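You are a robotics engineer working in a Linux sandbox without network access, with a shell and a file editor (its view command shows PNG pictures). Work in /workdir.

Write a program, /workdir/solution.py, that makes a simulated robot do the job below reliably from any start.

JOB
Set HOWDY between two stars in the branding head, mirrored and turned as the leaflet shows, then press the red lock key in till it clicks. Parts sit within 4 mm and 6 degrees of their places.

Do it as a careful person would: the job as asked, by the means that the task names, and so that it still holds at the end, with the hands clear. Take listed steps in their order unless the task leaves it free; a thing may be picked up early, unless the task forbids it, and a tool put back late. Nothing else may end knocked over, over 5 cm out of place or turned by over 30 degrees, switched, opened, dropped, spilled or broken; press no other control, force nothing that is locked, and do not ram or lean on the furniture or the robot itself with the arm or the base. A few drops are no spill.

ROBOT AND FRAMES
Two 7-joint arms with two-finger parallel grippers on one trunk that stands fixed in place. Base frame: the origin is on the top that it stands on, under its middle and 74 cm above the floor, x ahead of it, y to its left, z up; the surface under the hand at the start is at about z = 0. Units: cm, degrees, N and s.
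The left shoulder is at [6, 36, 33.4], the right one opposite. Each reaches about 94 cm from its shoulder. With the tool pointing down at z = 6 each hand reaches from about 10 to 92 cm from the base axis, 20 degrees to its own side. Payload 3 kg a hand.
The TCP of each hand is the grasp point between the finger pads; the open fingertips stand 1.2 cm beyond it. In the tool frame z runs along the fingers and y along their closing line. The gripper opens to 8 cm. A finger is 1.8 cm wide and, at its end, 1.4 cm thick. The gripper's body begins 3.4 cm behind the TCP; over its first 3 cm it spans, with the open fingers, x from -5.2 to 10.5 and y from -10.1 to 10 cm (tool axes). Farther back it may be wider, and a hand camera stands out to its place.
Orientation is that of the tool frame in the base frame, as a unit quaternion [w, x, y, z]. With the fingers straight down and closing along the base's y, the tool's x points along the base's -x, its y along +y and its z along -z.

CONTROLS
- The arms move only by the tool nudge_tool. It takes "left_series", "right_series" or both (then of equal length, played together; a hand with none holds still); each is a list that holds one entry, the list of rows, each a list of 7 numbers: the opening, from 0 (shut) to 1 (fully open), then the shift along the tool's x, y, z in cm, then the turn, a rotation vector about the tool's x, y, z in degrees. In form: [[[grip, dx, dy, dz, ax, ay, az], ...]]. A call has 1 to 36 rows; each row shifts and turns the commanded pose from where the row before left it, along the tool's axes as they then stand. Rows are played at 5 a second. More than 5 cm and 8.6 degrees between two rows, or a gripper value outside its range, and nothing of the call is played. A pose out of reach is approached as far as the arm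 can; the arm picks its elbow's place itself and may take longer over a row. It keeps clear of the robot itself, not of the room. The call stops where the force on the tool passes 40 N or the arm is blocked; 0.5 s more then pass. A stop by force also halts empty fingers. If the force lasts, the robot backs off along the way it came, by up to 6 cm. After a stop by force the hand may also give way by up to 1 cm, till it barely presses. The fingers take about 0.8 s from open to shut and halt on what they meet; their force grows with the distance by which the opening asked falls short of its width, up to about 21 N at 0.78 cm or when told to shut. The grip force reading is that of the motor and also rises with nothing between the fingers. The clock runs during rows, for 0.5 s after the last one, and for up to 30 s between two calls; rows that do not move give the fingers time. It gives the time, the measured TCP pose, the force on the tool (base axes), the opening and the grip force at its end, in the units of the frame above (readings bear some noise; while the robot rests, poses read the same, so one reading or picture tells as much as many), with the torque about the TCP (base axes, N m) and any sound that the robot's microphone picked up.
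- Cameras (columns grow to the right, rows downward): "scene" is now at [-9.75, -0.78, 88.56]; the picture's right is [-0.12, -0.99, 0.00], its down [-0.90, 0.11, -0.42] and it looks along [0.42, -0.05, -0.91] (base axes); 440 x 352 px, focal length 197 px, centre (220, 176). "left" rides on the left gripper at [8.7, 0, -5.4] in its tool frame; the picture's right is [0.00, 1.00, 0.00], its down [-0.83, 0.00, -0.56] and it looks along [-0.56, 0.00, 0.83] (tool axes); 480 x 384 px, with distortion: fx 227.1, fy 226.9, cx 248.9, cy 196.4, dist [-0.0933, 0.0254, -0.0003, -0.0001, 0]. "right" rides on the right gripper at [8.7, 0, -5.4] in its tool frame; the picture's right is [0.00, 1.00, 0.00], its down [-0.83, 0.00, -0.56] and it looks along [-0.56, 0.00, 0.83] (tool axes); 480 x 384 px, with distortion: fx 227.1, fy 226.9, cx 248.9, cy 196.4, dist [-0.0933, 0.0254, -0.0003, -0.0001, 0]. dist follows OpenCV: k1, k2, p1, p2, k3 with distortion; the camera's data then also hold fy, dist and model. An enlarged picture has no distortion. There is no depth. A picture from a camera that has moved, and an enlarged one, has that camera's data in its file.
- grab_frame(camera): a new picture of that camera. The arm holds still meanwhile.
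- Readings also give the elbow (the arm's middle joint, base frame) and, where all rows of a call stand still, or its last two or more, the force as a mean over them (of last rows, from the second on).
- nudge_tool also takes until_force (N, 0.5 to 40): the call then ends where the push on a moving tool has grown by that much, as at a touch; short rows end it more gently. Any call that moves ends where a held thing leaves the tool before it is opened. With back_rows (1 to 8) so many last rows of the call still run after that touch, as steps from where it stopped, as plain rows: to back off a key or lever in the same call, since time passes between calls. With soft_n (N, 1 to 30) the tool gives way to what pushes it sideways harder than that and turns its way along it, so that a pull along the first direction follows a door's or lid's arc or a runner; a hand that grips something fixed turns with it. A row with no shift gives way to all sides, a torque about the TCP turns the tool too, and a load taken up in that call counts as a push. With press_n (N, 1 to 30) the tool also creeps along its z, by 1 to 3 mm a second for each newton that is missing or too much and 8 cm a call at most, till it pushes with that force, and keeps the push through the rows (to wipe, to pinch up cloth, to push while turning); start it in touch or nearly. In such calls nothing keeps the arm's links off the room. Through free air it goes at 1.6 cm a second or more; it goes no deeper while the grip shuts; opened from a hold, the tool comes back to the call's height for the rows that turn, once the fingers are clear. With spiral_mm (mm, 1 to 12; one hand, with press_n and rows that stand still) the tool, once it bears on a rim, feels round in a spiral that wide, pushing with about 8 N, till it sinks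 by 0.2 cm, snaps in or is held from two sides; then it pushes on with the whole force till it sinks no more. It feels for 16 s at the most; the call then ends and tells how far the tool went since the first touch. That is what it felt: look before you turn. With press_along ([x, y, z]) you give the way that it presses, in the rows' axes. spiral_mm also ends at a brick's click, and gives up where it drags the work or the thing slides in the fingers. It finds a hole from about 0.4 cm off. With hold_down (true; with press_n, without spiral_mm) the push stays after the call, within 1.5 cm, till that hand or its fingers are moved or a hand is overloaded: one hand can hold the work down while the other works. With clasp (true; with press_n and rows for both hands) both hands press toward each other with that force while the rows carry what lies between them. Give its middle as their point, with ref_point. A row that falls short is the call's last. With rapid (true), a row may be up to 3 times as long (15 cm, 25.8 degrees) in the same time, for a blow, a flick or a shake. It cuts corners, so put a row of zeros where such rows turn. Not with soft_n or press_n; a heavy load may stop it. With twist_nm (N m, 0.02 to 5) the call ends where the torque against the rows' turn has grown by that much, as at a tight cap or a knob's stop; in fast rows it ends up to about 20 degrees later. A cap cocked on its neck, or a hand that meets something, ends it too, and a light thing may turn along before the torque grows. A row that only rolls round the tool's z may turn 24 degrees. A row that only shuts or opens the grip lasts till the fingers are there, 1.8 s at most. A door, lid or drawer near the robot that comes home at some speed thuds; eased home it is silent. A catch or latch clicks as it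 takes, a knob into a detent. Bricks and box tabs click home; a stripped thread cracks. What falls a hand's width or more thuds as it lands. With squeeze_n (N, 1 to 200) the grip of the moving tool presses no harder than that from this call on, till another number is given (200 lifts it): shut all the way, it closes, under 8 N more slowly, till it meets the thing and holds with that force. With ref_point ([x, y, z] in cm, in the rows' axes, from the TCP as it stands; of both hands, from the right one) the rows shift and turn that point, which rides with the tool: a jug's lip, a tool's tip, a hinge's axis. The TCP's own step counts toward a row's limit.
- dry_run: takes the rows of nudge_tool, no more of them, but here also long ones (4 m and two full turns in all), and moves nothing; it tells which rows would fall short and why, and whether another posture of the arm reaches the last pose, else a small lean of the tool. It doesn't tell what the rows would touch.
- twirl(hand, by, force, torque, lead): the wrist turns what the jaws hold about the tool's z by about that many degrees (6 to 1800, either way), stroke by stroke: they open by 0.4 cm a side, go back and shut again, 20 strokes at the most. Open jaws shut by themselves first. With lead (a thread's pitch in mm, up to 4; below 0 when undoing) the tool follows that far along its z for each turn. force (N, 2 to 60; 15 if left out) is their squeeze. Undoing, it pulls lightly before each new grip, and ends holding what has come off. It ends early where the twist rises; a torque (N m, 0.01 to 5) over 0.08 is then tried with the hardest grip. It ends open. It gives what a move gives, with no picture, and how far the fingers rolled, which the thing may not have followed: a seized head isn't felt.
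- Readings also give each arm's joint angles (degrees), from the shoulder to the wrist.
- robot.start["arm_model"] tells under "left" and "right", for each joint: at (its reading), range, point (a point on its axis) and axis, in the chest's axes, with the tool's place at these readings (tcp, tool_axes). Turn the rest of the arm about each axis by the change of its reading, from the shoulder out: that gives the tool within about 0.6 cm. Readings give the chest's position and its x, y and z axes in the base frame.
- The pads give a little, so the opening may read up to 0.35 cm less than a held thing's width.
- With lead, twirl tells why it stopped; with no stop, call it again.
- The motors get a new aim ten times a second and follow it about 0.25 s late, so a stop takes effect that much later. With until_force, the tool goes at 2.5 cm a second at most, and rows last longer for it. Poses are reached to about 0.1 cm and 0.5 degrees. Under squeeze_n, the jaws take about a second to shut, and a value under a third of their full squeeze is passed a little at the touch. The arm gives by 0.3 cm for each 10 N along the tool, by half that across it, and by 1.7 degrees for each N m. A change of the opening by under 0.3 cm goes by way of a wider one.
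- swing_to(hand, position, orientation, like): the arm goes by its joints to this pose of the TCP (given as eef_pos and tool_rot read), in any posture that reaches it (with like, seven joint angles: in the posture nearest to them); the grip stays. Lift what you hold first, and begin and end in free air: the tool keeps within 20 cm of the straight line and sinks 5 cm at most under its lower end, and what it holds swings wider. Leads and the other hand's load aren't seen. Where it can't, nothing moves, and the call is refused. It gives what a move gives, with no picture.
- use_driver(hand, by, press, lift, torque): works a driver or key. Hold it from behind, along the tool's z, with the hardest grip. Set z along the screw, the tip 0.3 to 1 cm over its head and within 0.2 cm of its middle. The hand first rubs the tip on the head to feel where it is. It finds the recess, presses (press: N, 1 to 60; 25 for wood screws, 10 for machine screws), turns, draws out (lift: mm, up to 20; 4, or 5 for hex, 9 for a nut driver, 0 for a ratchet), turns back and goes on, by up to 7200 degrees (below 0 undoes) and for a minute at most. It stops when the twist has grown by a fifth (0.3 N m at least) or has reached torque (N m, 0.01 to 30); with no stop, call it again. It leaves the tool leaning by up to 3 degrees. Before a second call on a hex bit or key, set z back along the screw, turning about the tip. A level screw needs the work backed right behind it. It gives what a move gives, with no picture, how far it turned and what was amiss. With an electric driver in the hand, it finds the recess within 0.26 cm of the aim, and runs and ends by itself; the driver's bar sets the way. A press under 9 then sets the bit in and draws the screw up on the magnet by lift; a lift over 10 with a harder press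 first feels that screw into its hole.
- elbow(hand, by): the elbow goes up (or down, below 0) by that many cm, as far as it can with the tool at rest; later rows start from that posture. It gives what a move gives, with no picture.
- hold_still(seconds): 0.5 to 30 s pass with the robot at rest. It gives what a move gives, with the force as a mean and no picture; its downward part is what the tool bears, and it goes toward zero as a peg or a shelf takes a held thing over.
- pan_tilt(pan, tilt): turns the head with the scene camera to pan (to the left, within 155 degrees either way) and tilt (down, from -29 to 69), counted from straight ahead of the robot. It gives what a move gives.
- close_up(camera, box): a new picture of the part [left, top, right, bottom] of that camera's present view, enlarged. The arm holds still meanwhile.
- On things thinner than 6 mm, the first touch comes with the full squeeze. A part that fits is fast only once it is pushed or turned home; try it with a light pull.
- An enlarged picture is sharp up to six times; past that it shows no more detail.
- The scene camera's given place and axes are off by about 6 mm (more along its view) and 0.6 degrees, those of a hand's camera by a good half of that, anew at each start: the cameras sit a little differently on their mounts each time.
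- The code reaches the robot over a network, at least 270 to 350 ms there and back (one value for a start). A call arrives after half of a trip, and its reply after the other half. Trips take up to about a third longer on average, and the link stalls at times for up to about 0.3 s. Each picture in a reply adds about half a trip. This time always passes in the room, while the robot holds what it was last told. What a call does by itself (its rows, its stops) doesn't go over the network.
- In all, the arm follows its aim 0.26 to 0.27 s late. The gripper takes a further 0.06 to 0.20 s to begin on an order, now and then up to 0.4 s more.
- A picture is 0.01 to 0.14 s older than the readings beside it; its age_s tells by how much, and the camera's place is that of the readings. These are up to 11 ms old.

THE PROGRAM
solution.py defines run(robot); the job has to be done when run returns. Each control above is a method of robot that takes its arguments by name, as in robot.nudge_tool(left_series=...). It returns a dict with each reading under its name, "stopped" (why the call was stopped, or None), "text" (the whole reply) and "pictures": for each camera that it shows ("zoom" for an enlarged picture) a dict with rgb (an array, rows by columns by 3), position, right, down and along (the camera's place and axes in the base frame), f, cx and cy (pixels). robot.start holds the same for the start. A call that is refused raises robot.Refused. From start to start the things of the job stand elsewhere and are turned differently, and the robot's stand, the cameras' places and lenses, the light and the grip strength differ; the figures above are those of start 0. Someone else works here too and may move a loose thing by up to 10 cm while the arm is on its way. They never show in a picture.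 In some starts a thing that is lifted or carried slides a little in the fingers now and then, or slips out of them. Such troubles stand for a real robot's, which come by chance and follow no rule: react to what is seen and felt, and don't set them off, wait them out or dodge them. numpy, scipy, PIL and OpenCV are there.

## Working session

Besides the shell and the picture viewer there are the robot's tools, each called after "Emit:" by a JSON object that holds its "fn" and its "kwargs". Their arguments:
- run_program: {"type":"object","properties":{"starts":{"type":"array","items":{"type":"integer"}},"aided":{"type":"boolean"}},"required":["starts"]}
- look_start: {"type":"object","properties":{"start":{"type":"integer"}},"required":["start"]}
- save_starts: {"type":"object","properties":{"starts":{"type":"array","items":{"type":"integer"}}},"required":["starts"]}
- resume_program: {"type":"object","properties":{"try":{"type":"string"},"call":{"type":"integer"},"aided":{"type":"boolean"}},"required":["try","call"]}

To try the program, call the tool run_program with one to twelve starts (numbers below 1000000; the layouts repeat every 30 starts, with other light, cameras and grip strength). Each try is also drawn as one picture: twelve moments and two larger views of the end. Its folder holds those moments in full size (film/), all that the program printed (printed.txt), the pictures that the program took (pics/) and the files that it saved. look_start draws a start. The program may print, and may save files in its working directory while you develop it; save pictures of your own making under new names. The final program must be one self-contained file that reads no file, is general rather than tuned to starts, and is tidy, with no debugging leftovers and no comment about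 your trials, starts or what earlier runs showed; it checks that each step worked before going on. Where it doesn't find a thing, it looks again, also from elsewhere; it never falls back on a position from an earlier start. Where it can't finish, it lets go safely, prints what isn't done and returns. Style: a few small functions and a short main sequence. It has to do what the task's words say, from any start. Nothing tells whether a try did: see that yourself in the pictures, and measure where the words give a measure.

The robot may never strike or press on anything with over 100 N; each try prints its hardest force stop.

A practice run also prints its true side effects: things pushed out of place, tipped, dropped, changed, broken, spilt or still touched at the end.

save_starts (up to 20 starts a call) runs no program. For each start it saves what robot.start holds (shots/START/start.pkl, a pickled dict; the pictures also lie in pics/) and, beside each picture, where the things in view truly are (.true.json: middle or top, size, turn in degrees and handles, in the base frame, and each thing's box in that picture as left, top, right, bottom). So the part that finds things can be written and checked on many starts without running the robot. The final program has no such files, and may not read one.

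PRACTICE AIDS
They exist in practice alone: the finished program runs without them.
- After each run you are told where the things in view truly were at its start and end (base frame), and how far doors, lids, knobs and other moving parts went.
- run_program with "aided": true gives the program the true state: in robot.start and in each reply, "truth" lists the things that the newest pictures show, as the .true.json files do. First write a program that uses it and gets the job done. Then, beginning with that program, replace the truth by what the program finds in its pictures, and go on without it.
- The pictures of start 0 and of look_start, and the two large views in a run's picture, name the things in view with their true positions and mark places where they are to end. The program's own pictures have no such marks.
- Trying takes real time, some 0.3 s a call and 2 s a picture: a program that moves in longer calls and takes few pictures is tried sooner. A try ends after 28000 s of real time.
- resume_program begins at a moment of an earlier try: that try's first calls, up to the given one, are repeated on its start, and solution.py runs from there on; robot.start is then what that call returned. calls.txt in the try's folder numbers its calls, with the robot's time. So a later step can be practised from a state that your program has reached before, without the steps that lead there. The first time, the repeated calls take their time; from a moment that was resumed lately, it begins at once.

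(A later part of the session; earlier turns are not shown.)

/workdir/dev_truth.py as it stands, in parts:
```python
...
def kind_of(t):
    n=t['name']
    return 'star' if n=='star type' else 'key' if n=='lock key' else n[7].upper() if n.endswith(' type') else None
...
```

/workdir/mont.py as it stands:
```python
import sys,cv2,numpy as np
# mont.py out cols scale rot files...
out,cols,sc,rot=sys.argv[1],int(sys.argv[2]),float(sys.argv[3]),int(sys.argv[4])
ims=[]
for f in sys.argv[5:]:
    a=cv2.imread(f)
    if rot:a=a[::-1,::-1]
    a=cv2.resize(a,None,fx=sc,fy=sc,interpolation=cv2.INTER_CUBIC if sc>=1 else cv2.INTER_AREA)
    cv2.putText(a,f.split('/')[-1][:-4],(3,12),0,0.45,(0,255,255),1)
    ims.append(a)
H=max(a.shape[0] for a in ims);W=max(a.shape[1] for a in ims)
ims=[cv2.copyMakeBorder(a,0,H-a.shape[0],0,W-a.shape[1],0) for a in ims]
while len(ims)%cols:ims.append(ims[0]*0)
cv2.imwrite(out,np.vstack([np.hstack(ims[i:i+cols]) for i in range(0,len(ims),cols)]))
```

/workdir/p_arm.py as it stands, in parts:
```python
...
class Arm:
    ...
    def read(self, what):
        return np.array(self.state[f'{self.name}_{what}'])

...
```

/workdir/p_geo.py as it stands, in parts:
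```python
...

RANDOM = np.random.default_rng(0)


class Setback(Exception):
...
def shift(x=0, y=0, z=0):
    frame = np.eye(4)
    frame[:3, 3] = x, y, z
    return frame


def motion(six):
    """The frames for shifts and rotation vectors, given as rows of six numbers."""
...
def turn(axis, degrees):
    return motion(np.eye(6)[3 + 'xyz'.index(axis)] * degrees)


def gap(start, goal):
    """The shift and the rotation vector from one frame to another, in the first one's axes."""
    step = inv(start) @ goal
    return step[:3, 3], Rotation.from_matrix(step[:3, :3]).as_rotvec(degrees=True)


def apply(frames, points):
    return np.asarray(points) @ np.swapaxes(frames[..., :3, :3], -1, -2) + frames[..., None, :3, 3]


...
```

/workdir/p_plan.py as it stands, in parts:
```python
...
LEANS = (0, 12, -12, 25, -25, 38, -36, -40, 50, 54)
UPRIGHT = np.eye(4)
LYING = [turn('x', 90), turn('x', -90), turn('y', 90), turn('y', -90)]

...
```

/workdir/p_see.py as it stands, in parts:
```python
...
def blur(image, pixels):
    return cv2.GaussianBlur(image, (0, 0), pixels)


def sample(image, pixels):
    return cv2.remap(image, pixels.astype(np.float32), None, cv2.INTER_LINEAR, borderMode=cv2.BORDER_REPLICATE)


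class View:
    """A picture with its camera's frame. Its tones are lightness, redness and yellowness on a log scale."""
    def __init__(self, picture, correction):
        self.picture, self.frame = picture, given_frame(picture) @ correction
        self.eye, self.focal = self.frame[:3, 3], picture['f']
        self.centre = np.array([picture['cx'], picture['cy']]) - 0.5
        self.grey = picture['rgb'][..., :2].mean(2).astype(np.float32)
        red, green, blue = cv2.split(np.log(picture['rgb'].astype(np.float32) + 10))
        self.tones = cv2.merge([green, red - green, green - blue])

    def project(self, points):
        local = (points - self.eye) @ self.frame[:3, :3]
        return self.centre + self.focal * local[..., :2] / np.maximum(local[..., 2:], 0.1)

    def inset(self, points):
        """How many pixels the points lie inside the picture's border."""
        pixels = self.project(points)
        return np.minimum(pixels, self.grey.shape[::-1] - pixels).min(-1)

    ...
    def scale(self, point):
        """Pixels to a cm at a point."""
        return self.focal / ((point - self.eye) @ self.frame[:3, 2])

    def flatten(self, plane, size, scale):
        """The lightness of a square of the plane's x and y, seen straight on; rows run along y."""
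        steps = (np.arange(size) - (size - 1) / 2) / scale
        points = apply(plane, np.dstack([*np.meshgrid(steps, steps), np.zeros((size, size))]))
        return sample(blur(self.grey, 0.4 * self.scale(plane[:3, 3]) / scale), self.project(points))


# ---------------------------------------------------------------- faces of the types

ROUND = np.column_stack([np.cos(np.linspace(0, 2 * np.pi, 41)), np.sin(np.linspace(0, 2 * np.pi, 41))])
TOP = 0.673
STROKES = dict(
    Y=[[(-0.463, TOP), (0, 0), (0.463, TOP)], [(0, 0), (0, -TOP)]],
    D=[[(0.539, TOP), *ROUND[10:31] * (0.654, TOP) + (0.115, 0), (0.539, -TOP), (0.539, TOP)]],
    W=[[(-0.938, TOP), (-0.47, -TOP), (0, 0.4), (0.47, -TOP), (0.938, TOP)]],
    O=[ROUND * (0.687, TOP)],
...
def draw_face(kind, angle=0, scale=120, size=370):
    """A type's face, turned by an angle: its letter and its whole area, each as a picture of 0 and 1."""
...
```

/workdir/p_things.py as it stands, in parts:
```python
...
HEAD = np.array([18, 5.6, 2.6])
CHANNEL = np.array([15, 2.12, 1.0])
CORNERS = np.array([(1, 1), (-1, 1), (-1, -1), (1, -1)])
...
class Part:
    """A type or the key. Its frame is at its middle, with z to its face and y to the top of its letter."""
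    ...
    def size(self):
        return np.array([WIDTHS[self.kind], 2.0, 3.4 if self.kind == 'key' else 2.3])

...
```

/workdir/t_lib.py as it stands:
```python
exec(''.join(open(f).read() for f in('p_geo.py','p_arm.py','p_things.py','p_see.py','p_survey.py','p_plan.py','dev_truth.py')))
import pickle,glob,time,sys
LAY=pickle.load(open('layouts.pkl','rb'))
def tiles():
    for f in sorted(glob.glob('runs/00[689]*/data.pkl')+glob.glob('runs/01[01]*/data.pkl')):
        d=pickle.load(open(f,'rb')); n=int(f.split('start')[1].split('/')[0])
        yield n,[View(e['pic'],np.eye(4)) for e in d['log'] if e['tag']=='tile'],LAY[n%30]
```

View /workdir/pics/a.png

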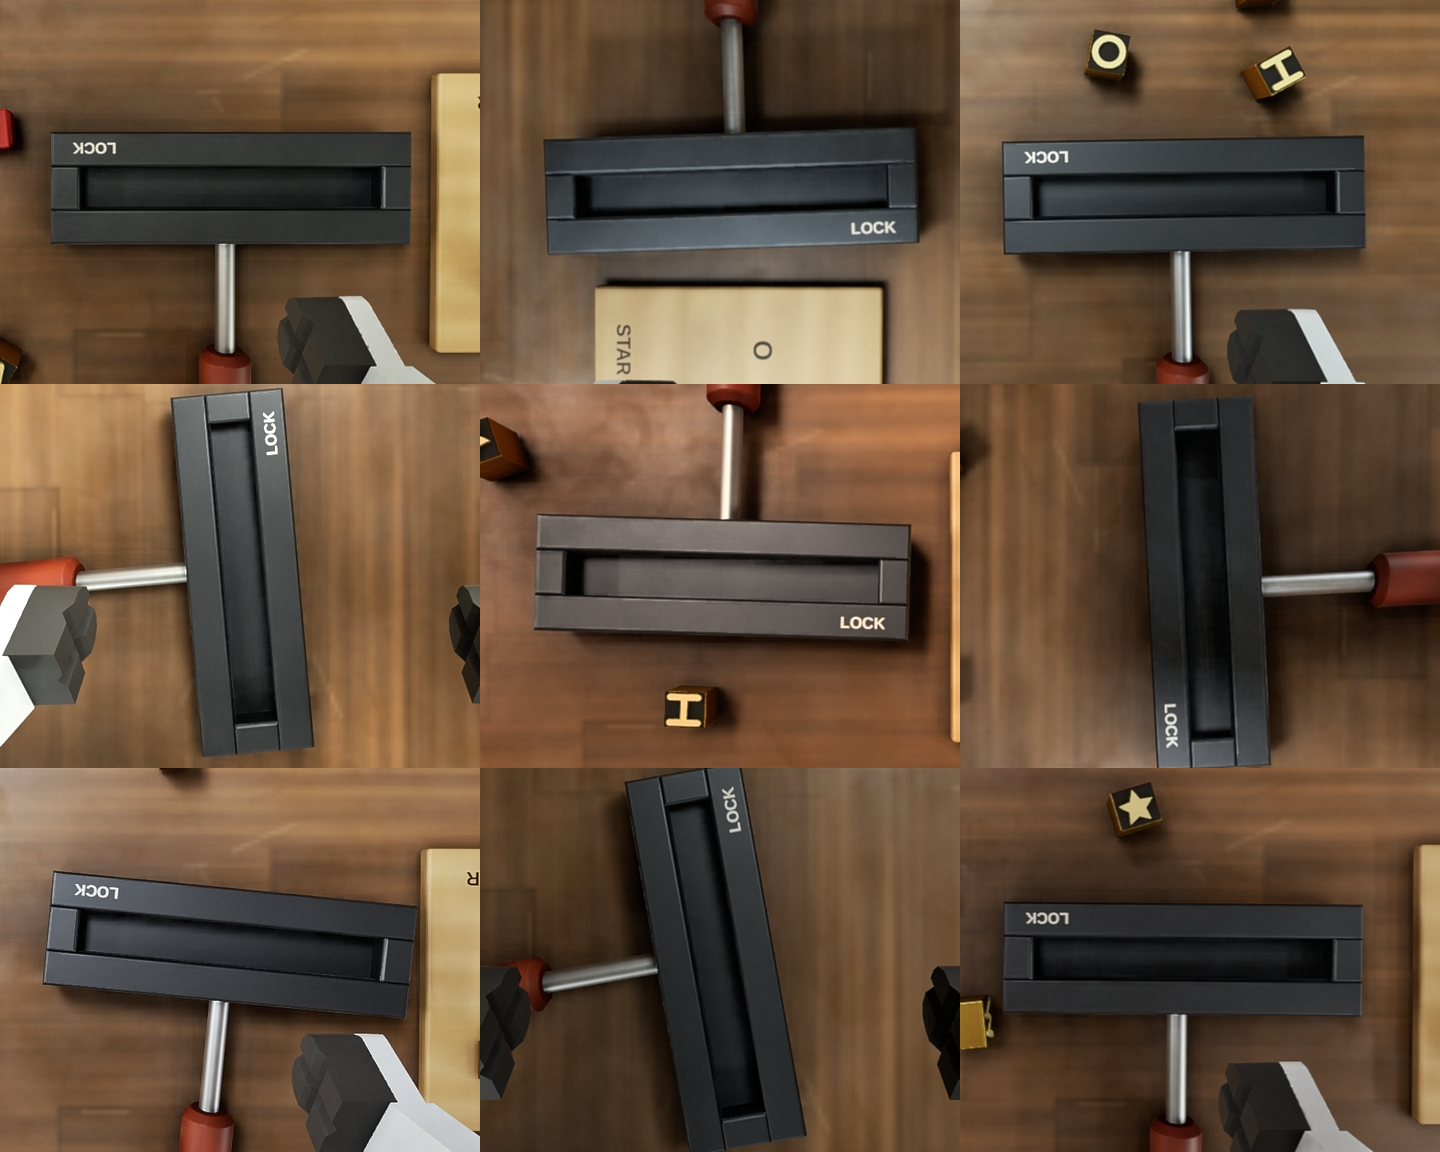

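```bash
cd /workdir && cat > /tmp/a.py <<'E'
import sys; sys.path.insert(0,'/workdir')
from t_lib import *
ims=[];im2=[]
for f in sorted(glob.glob('runs/00[689]*/data.pkl')):
    d=pickle.load(open(f,'rb'))
    for e in d['log']:
        if e['tag'][0] in('top','obl'):
            t=e['tag'][1]; im=cv2.resize(e['pic']['rgb'][:,48:-48],(224,224),interpolation=cv2.INTER_AREA)
            if kind_of(t)=='key' and (t['tilt'] or e['tag'][0]=='obl'): ims.append(im)
            elif t['tilt']: im2.append(im)
print(len(ims),len(im2))
def sheet(I,c,n):
    I=I[:c*n]; I=I+[I[0]*0]*(-len(I)%c); return np.vstack([np.hstack(I[i:i+c]) for i in range(0,len(I),c)])[...,::-1]
cv2.imwrite('pics/a.png',np.vstack([sheet(ims,6,2),sheet(im2,6,3)]))
for k in range(30):
    L=[(kind_of(t),t['centre'],t['size'],t['yaw']) for t in LAY[k] if kind_of(t) and t['tilt']]
    if L: print(k,L)
E
python3 /tmp/a.py
```

```text
17 41
1 [('O', [34.0, -37.9, 1.0], [1.9, 2.0, 2.3], 113.0)]
4 [('W', [39.3, -45.2, 1.0], [2.4, 2.0, 2.3], -9.0), ('star', [21.9, 21.5, 1.0], [2.2, 2.0, 2.3], -11.0)]
8 [('W', [37.0, -21.7, 1.2], [2.4, 2.0, 2.3], -24.0), ('O', [31.1, -5.4, 1.0], [1.9, 2.0, 2.3], 162.0)]
9 [('O', [32.4, -18.4, 1.0], [1.9, 2.0, 2.3], -146.0)]
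10 [('Y', [22.1, -27.4, 1.0], [1.4, 2.0, 2.3], 70.0)]
13 [('key', [35.4, -5.0, 1.0], [1.4, 2.0, 3.4], -166.0)]
14 [('key', [29.6, -12.3, 0.7], [1.4, 2.0, 3.4], -38.0), ('D', [24.7, 23.0, 0.8], [1.6, 2.0, 2.3], 35.0)]
15 [('D', [43.8, 29.2, 1.0], [1.6, 2.0, 2.3], 84.0)]
17 [('W', [38.1, -25.4, 1.2], [2.4, 2.0, 2.3], -31.0), ('star', [36.9, 45.2, 1.1], [2.2, 2.0, 2.3], 80.0)]
21 [('key', [25.7, -2.3, 1.0], [1.4, 2.0, 3.4], 166.0)]
22 [('W', [36.0, -12.2, 1.0], [2.4, 2.0, 2.3], 6.0)]
23 [('D', [33.8, 30.0, 0.8], [1.6, 2.0, 2.3], -53.0), ('H', [29.4, 25.5, 0.9], [1.8, 2.0, 2.3], 176.0)]
24 [('W', [36.6, -14.7, 1.0], [2.4, 2.0, 2.3], 124.0)]
25 [('D', [27.0, 5.5, 0.8], [1.6, 2.0, 2.3], -130.0)]
26 [('D', [49.9, 36.0, 0.8], [1.6, 2.0, 2.3], 173.0)]
28 [('star', [28.4, 13.1, 1.1], [2.2, 2.0, 2.3], 104.0), ('star', [15.9, -29.5, 1.1], [2.2, 2.0, 2.3], -22.0)]
```

View /workdir/pics/a.png

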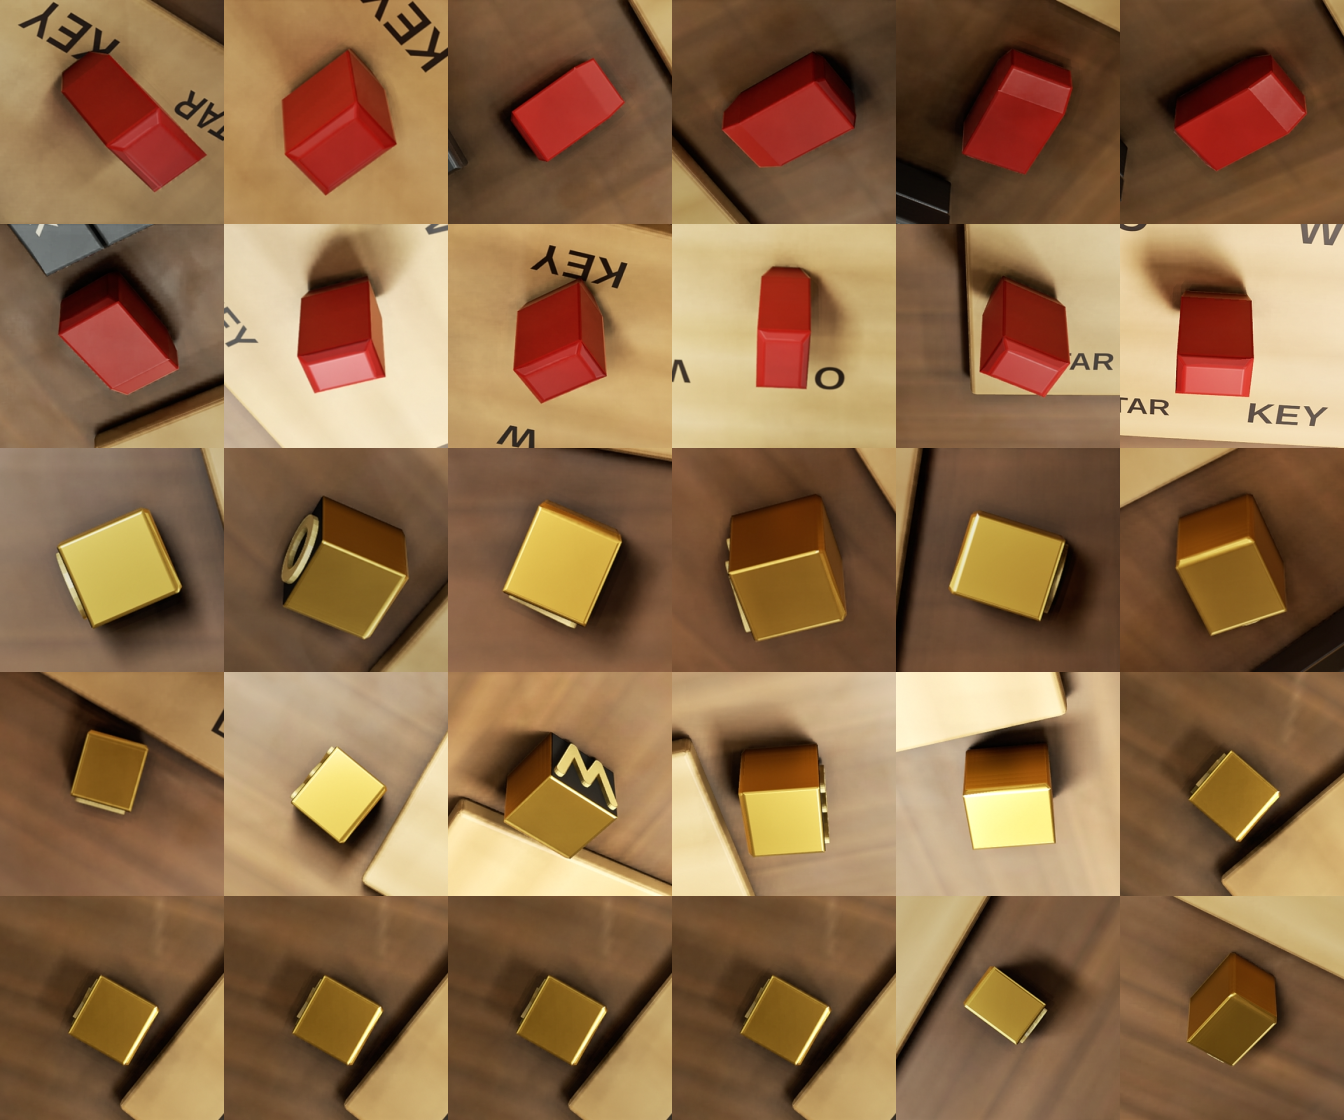

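```bash
cd /workdir && ls runs/012_start0/pics runs/013_start0/pics | grep png | tr '\n' ' '; python3 mont.py pics/a.png 4 0.7 0 $(ls runs/013_start0/pics/*zoom.png | head -12)
```

```text
000_left.png 000_right.png 000_scene.png 014_zoom.png 018_zoom.png 021_zoom.png 026_zoom.png 030_zoom.png 039_zoom.png 043_zoom.png 049_zoom.png 054_zoom.png 058_zoom.png 067_zoom.png 070_zoom.png 076_zoom.png 082_zoom.png 085_zoom.png 091_zoom.png 095_zoom.png 101_zoom.png 106_zoom.png 109_zoom.png 115_zoom.png 119_zoom.png 124_zoom.png 129_zoom.png 133_zoom.png 140_zoom.png 143_zoom.png 149_zoom.png 153_zoom.png 157_zoom.png 165_zoom.png 168_zoom.png 174_zoom.png 178_zoom.png 181_zoom.png 000_left.png 000_right.png 000_scene.png 014_zoom.png 018_zoom.png 024_zoom.png 029_zoom.png 032_zoom.png 042_zoom.png 045_zoom.png 051_zoom.png 057_zoom.png 060_zoom.png 069_zoom.png 073_zoom.png 079_zoom.png 084_zoom.png 087_zoom.png 096_zoom.png 099_zoom.png 105_zoom.png 110_zoom.png 113_zoom.png 121_zoom.png 124_zoom.png 130_zoom.png 135_zoom.png 138_zoom.png 145_zoom.png 148_zoom.png 154_zoom.png 159_zoom.png 162_zoom.png 170_zoom.png 173_zoom.png 176_zoom.png 181_zoom.png 184_zoom.png 192_zoom.png 195_zoom.png 201_zoom.png 204_zoom.png 207_zoom.png 210_zoom.png 212_zoom.png 214_zoom.png 216_zoom.png 218_zoom.png 220_zoom.png 222_zoom.png 223_zoom.png 224_zoom.png 225_zoom.png 
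```

View /workdir/pics/a.png

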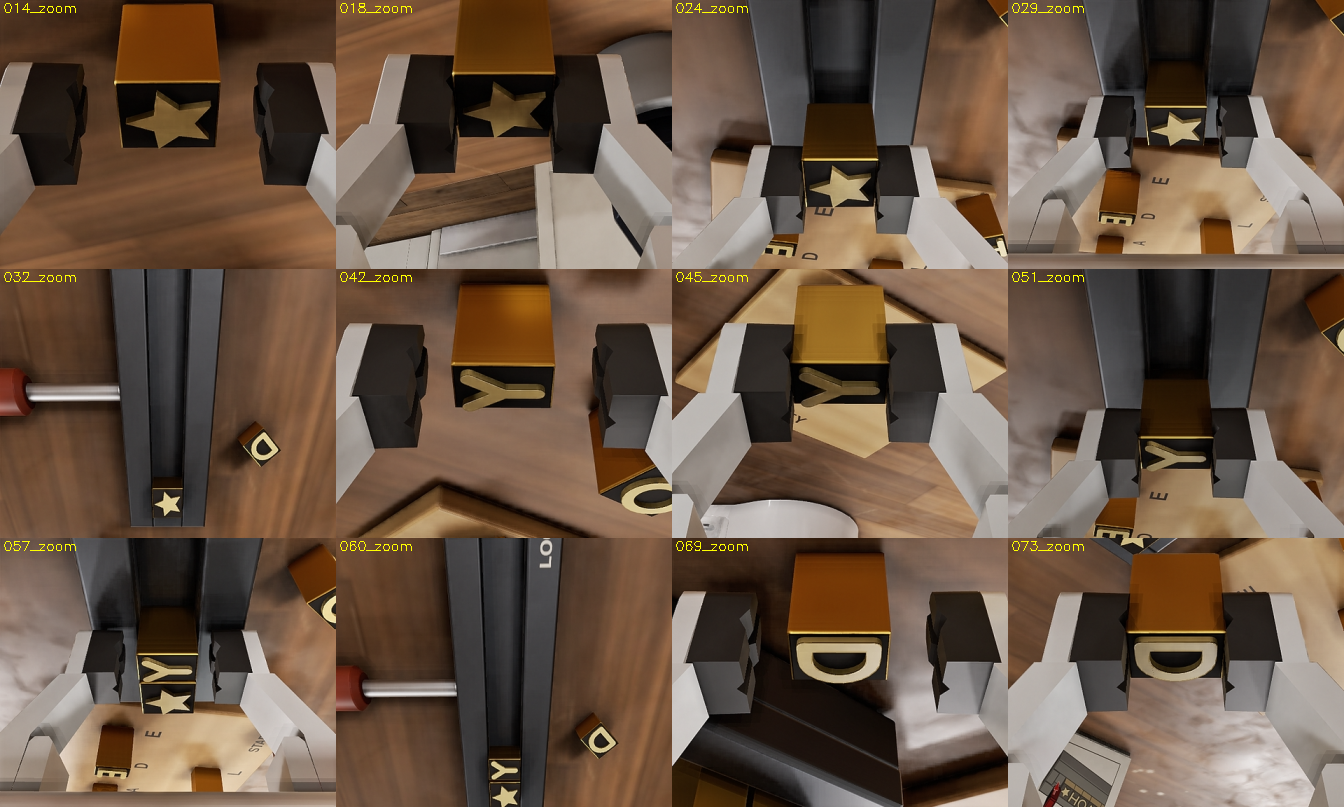

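```bash
cd /workdir && python3 - <<'E'
s=open('p_see.py').read()
s=s.replace('''        return sample(blur(self.grey, 0.4 * self.scale(plane[:3, 3]) / scale), self.project(points))
''','''        return sample(blur(self.grey, 0.4 * self.scale(plane[:3, 3]) / scale), self.project(points))

    def edges(self, pixels):
        """The picture's edges, smeared so wide, as vectors at twice the angle of their normals."""
        if pixels not in self.fields:
            down, right = np.gradient(blur(self.tones * np.float32((1, 1.5, 1.5)), 1.1), axis=(0, 1))
            field = np.dstack([(right ** 2 - down ** 2).sum(2), (2 * right * down).sum(2)])
            strength = np.sqrt((right ** 2 + down ** 2).sum(2, keepdims=True)) + 1e-6
            self.fields[pixels] = blur(field / strength / (strength + 0.06), pixels) * float(np.hypot(1, pixels / 1.6))
        return self.fields[pixels]
''')
s=s.replace('''        self.tones = cv2.merge([green, red - green, green - blue])
''','''        self.tones = cv2.merge([green, red - green, green - blue])
        self.fields = {}
''')
open('p_see.py','w').write(s)
E
cat > p_fit.py <<'E'


# ---------------------------------------------------------------- fitting shapes to pictures

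KEY_LEVELS = [(-1.7, 0.2), (-1.15, 0), (1.5, 0), (1.7, 0.2)]


def solid_edges(size, levels):
    """The edges of a block that is inset so much at each height, as both ends and both faces' normals."""
    rings = np.array([np.c_[CORNERS * (size[:2] / 2 - inset), np.full(4, z)] for z, inset in levels])
    ahead, lid = np.roll(rings, -1, 1), np.tile((0, 0, 1), (1, 4, 1))
    sides = np.cross(ahead[:-1] - rings[:-1], rings[1:] - rings[:-1])
    faces = np.vstack([-lid, sides, lid])
    edges = np.vstack([np.stack([rings, ahead, faces[:-1], faces[1:]], 2),
                       np.stack([rings[:-1], rings[1:], sides, np.roll(sides, 1, 1)], 2)])
    return list(edges.reshape(-1, 4, 3))


def flat_edges(corners, z):
    return [[(*a, z), (*b, z), (0, 0, 1), (0, 0, 1)] for a, b in zip(corners, np.roll(corners, 1, 0))]


@cache
def outline(kind):
    """The edges of a thing in short pieces: each with its middle, its extent and its two faces' normals."""
    if kind == 'head':
        edges = solid_edges(HEAD, [(0, 0), (HEAD[2], 0)]) + flat_edges(CORNERS * CHANNEL[:2] / 2, HEAD[2])
    elif kind == 'key':
        edges = solid_edges(Part(kind, UPRIGHT).size, KEY_LEVELS)
    else:
        edges = solid_edges(Part(kind, UPRIGHT).size, [(-1.15, 0), (1, 0)])
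        letter = draw_face(kind)[0].astype(np.uint8)
        for line in cv2.findContours(letter, cv2.RETR_LIST, cv2.CHAIN_APPROX_NONE)[0]:
            edges += flat_edges((cv2.approxPolyDP(line, 2.5, True)[:, 0] - (len(letter) - 1) / 2) / 120, 1.15)
    pieces = []
    for start, end, *normals in np.array(edges):
        count = int(np.ceil(norm(end - start) / (0.6 if kind == 'head' else 0.3)))
        pieces += [(start + (end - start) * (k + 0.5) / count, (end - start) / count, *normals) for k in range(count)]
    return np.array(pieces)


def edge_scorer(view, kind, frame, smear):
    """A function that tells how well a thing's edges lie on the picture's, for many frames near the given one."""
    pieces = outline(kind)
    facing = (pieces[:, 2:] * (apply(inv(frame), [view.eye]) - pieces[:, 0])[:, None]).sum(2).max(1) > 0
    points, extents = np.swapaxes(pieces[facing & (view.inset(apply(frame, pieces[:, 0])) > 3), :2], 0, 1)
    along = (view.project(apply(frame, points + extents)) - view.project(apply(frame, points))) @ (1, 1j)
    doubled = -along ** 2 / (np.abs(along) * np.abs(along).sum() + 1e-9)
    weights = np.column_stack([doubled.real, doubled.imag]).ravel()
    field = view.edges(np.clip(round(smear * view.scale(frame[:3, 3])), 1, 30))

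    def score(frames):
        if len(points) < 8:
            return np.zeros(len(frames))
        return sample(field, view.project(apply(frames, points))).reshape(len(frames), -1) @ weights
    return score


def fit(views, kind, place, spread, smears=(0.2, 0.1, 0.05, 0.03), count=160):
    """The numbers for which place(numbers, view) lays a thing's edges best on the pictures', and each one's score."""
    spread = np.array(spread, float)
    trials = RANDOM.normal(size=(count, len(spread)))
    mean = np.zeros((1, len(spread)))
    for smear in smears:
        scorers = [(edge_scorer(view, kind, place(mean * spread, view)[0], smear), view) for view in views]
        for _ in range(len(spread)):
            scores = np.mean([score(place(trials * spread, view)) for score, view in scorers], 0)
            best = trials[np.argsort(0.004 * (trials ** 2).sum(1) - scores)[:count // 7]]
            mean = best.mean(0, keepdims=True)
            scatter = 1.5 * np.cov(best.T) + (smear / 4) ** 2 * np.eye(len(spread))
            trials = RANDOM.multivariate_normal(mean[0], scatter, count)
    return mean * spread, np.array([score(place(mean * spread, view))[0] for score, view in scorers])


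def fit_frame(views, kind, frame, spread, axes=UPRIGHT, **options):
    """A thing's frame, searched for by shifts and turns of about that spread in those axes, and its score."""
    pivot = shift(*frame[:3, 3] - axes[:3, 3]) @ axes
    free = np.eye(6)[np.nonzero(spread)]

    def place(numbers, _=None):
        return pivot @ motion(numbers @ free) @ inv(pivot) @ frame

    numbers, scores = fit(views, kind, place, free @ spread, **options)
    return place(numbers)[0], scores.mean()
E
python3 - <<'E'
s=open('/workdir/p_plan.py').read()
s=s.replace("UPRIGHT = np.eye(4)\n","")
open('/workdir/p_plan.py','w').write(s)
s=open('/workdir/p_geo.py').read()
s=s.replace("RANDOM = np.random.default_rng(0)\n","RANDOM = np.random.default_rng(0)\nUPRIGHT = np.eye(4)\n")
open('/workdir/p_geo.py','w').write(s)
s=open('/workdir/t_lib.py').read()
s=s.replace("'p_see.py',","'p_see.py','p_fit.py',")
s+='''
CAL=pickle.load(open('cal0.pkl','rb'))
def closeups():
    for f in sorted(glob.glob('runs/00[89]*/data.pkl')):
        d=pickle.load(open(f,'rb')); G={}
        for e in d['log']:
            if e['tag']!='tile' and (f,e['hand']) in CAL:
                t=e['tag'][1]; G.setdefault((t['name'],tuple(t['centre']),e['hand']),(t,[]))[1].append((e['tag'][0],View(e['pic'],CAL[f,e['hand']])))
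        for k,(t,V) in G.items(): yield f,k[2],t,V
def overlay(v,kind,frame,size=224):
    im=v.picture['rgb'].copy(); P=outline(kind)
    facing=(P[:,2:]*(apply(inv(frame),[v.eye])-P[:,0])[:,None]).sum(2).max(1)>0
    for u in v.project(apply(frame,P[facing,0])): cv2.circle(im,tuple(np.round(u*8).astype(int)),14,(0,255,255),-1,cv2.LINE_AA,3)
    return cv2.resize(im,(size*5//4,size),interpolation=cv2.INTER_AREA)
def sheet(I,c,out='pics/a.png'):
    I=I+[I[0]*0]*(-len(I)%c); cv2.imwrite(out,np.vstack([np.hstack(I[i:i+c]) for i in range(0,len(I),c)])[...,::-1])
'''
open('/workdir/t_lib.py','w').write(s)
E
cat > /tmp/a.py <<'E'
import sys; sys.path.insert(0,'/workdir')
from t_lib import *
R={};ims=[];t0=time.time();n=0
for f,h,t,V in closeups():
    k=kind_of(t); F=shift(*t['centre'])@turn('z',t['yaw'])
    if t['name']=='branding head': k='head'; F=F@shift(0,-7.6,-1.4); V=[x for x in V if x[0]=='head']
    elif t['tilt']: continue
    else: F[2,3]=(0.8 if t['foot_top_z'][0]>.4 else 0)+Part(k,F).size[2]/2
    views=[v for _,v in V]
    G,s=fit_frame(views,k,shift(*RANDOM.normal(0,.25,2))@F@turn('z',RANDOM.normal(0,3 if k!='head' else 1)),(0.35,0.35,0.2,0,0,5 if k!='head' else 2)); n+=1
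    w,tw=gap(F,G); R.setdefault(k,[]).append((*w,tw[2],s))
    if len(R[k])<=2 or k=='key' and len(R[k])<5: ims.append(overlay(views[-1],k,G))
print((time.time()-t0)/n)
for k,r in R.items(): r=np.array(r); print(k,len(r),'mean',r.mean(0),'sd',r.std(0),'max',np.abs(r[:,:4]).max(0),'min score %.2f'%r[:,4].min())
sheet(ims,5)
E
python3 /tmp/a.py
```

```text
0.4167549145960175
head 22 mean [-0.01  0.03 -0.2  -0.23  0.81] sd [0.08 0.08 0.06 0.29 0.04] max [0.17 0.23 0.29 0.66] min score 0.63
star 20 mean [-0.02 -0.01 -0.07 -0.1   1.05] sd [0.09 0.07 0.11 0.31 0.05] max [0.21 0.14 0.27 0.72] min score 0.87
A 4 mean [ 0.01  0.05 -0.02  0.05  1.06] sd [0.09 0.07 0.04 0.12 0.01] max [0.14 0.13 0.05 0.15] min score 1.04
Y 11 mean [ 0.01 -0.02 -0.06 -0.17  1.06] sd [0.07 0.07 0.07 0.38 0.02] max [0.15 0.13 0.24 1.12] min score 1.03
W 7 mean [-0.01 -0.03 -0.04  0.12  1.05] sd [0.05 0.12 0.06 0.45 0.03] max [0.09 0.29 0.13 0.83] min score 1.01
O 11 mean [ 0.01 -0.02 -0.   -0.16  1.04] sd [0.05 0.06 0.09 0.62 0.05] max [0.14 0.12 0.23 1.26] min score 0.90
H 11 mean [ 0.05  0.04  0.   -0.13  1.01] sd [0.08 0.13 0.07 0.53 0.1 ] max [0.19 0.33 0.18 0.95] min score 0.73
key 10 mean [-0.05  0.05 -0.06 -0.29  0.94] sd [0.09 0.1  0.09 0.36 0.06] max [0.25 0.27 0.25 0.66] min score 0.82
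E 4 mean [-0.02 -0.01  0.02  0.42  1.  ] sd [0.05 0.02 0.04 0.52 0.02] max [0.07 0.03 0.08 1.28] min score 0.97
D 8 mean [-0.05 -0.01  0.01 -0.04  0.97] sd [0.07 0.05 0.04 0.79 0.24] max [0.23 0.1  0.08 1.99] min score 0.35
L 5 mean [-0.01  0.01 -0.05  0.19  1.05] sd [0.06 0.05 0.1  0.27 0.03] max [0.09 0.11 0.26 0.53] min score 1.01
```

View /workdir/pics/a.png

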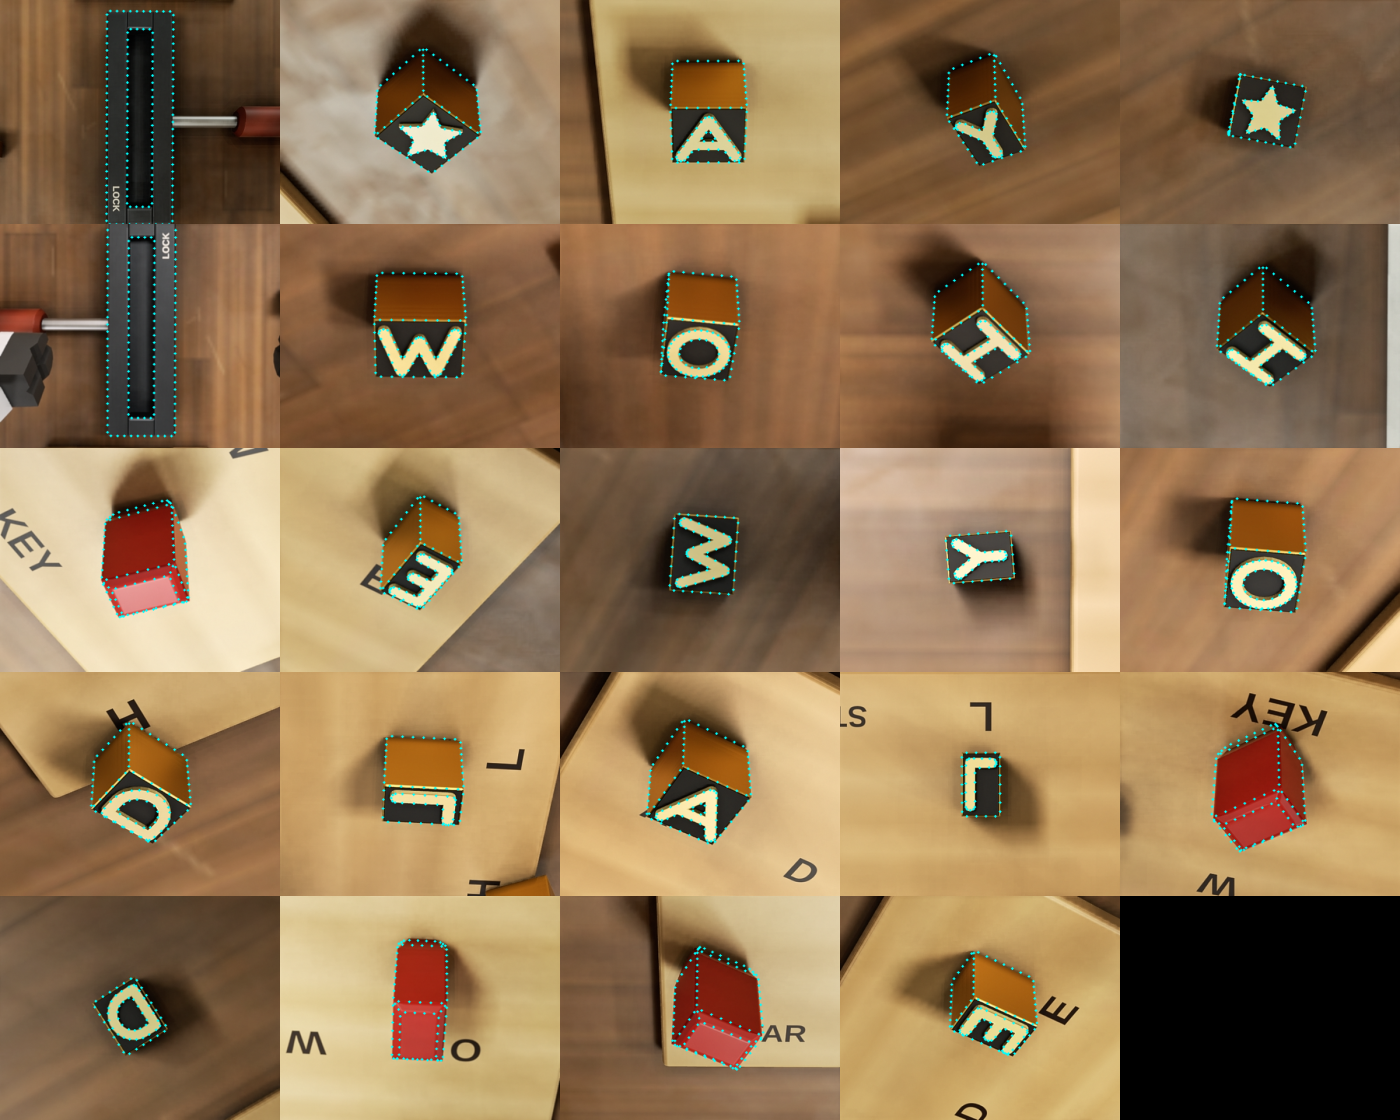

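```bash
cd /workdir && cat > /tmp/a.py <<'E'
import sys; sys.path.insert(0,'/workdir')
import t_lib as L
from t_lib import *
from scipy.optimize import minimize
keys=[];heads=[]
for f,h,t,V in closeups():
    k=kind_of(t); F=shift(*t['centre'])@turn('z',t['yaw'])
    if t['name']=='branding head':
        F=F@shift(0,-7.6,-1.4); views=[v for _,v in V]; G,s=fit_frame(views,'head',F,(.2,.2,0,0,0,1)); heads.append((views,G))
    elif k=='key':
        views=[v for _,v in V]
        if t['tilt']: C=[shift(*t['centre'][:2],0.7)@turn('z',y)@turn('y',90) for y in range(0,360,20)]
        else: F[2,3]=(0.8 if t['foot_top_z'][0]>.4 else 0)+1.7; C=[F]
        G,s=max((fit_frame(views,k,c,(.3,.3,0.1,0,0,8)) for c in C),key=lambda x:x[1]); keys.append((views,G)); print('key',t['tilt'],len(views),'%.2f'%s)
def pieces(edges,step):
    out=[]
    for a,b,*n in np.array(edges):
        c=int(np.ceil(norm(b-a)/step-.3)) or 1; out+=[(a+(b-a)*(k+.5)/c,(b-a)/c,*n) for k in range(c)]
    return np.array(out)
def keym(p): return pieces(solid_edges(np.array([p[0],p[1],3.4]),[(-1.7,np.array([p[2],p[3]])),(-1.7+p[4],0),(p[7]-p[5],0),(p[7],p[6])]),.3)
def headm(p): return pieces(solid_edges(np.array([p[0],p[1],2.6]),[(0,0),(p[2],0)])+flat_edges(CORNERS*(p[3]/2,p[4]/2),p[5]),.6)
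for data,model,p,kind,sp in((keys,keym,[1.4,2,.25,.25,.6,.2,.2,1.7],'key',(.05,.05,.05,0,0,1)),(heads[:10],headm,[18,5.6,2.55,15,2.12,2.55],'head',(.05,.05,0,0,0,.3))):
  p=np.array(p)
  for it,sm in enumerate((.06,.04,.03)):
    def cost(p):
        M=model(p); L.outline=lambda k:M
        return -np.mean([edge_scorer(v,kind,G,sm)(G[None])[0] for V,G in data for v in V])
    for rep in range(2):
      for i in range(len(p)):
        c=[(cost(p+np.eye(len(p))[i]*d),d) for d in (-.09,-.05,-.02,0,.02,.05,.09)]; p[i]+=min(c)[1]
    print(kind,p,cost(p)); data=[(V,fit_frame(V,kind,G,sp,smears=(.05,.03))[0]) for V,G in data]
  if kind=='key': sheet([overlay(v,'key',G) for V,G in data for v in V[-4:]][:20],5)
E
python3 /tmp/a.py
```

```text
key 90 5 0.83
key 0 2 1.05
key 0 2 0.89
key 0 2 0.93
key 0 2 0.96
key 0 2 0.97
key 0 2 0.96
key 0 2 0.91
key 0 2 0.81
key 0 2 0.92
key 0 2 0.95
key [1.37 1.96 0.3  0.11 0.65 0.22 0.2  1.7 ] -1.2214066647489321
key [1.37 1.98 0.3  0.11 0.67 0.22 0.22 1.7 ] -1.0414644892974538
key [1.37 1.98 0.3  0.09 0.69 0.22 0.22 1.7 ] -1.0126158486346732
head [17.97  5.53  2.48 15.18  2.21  2.44] -1.0902786917159477
head [17.99  5.51  2.46 15.16  2.23  2.44] -0.9352893061136436
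head [17.99  5.49  2.46 15.16  2.23  2.44] -0.8770527598344311
```

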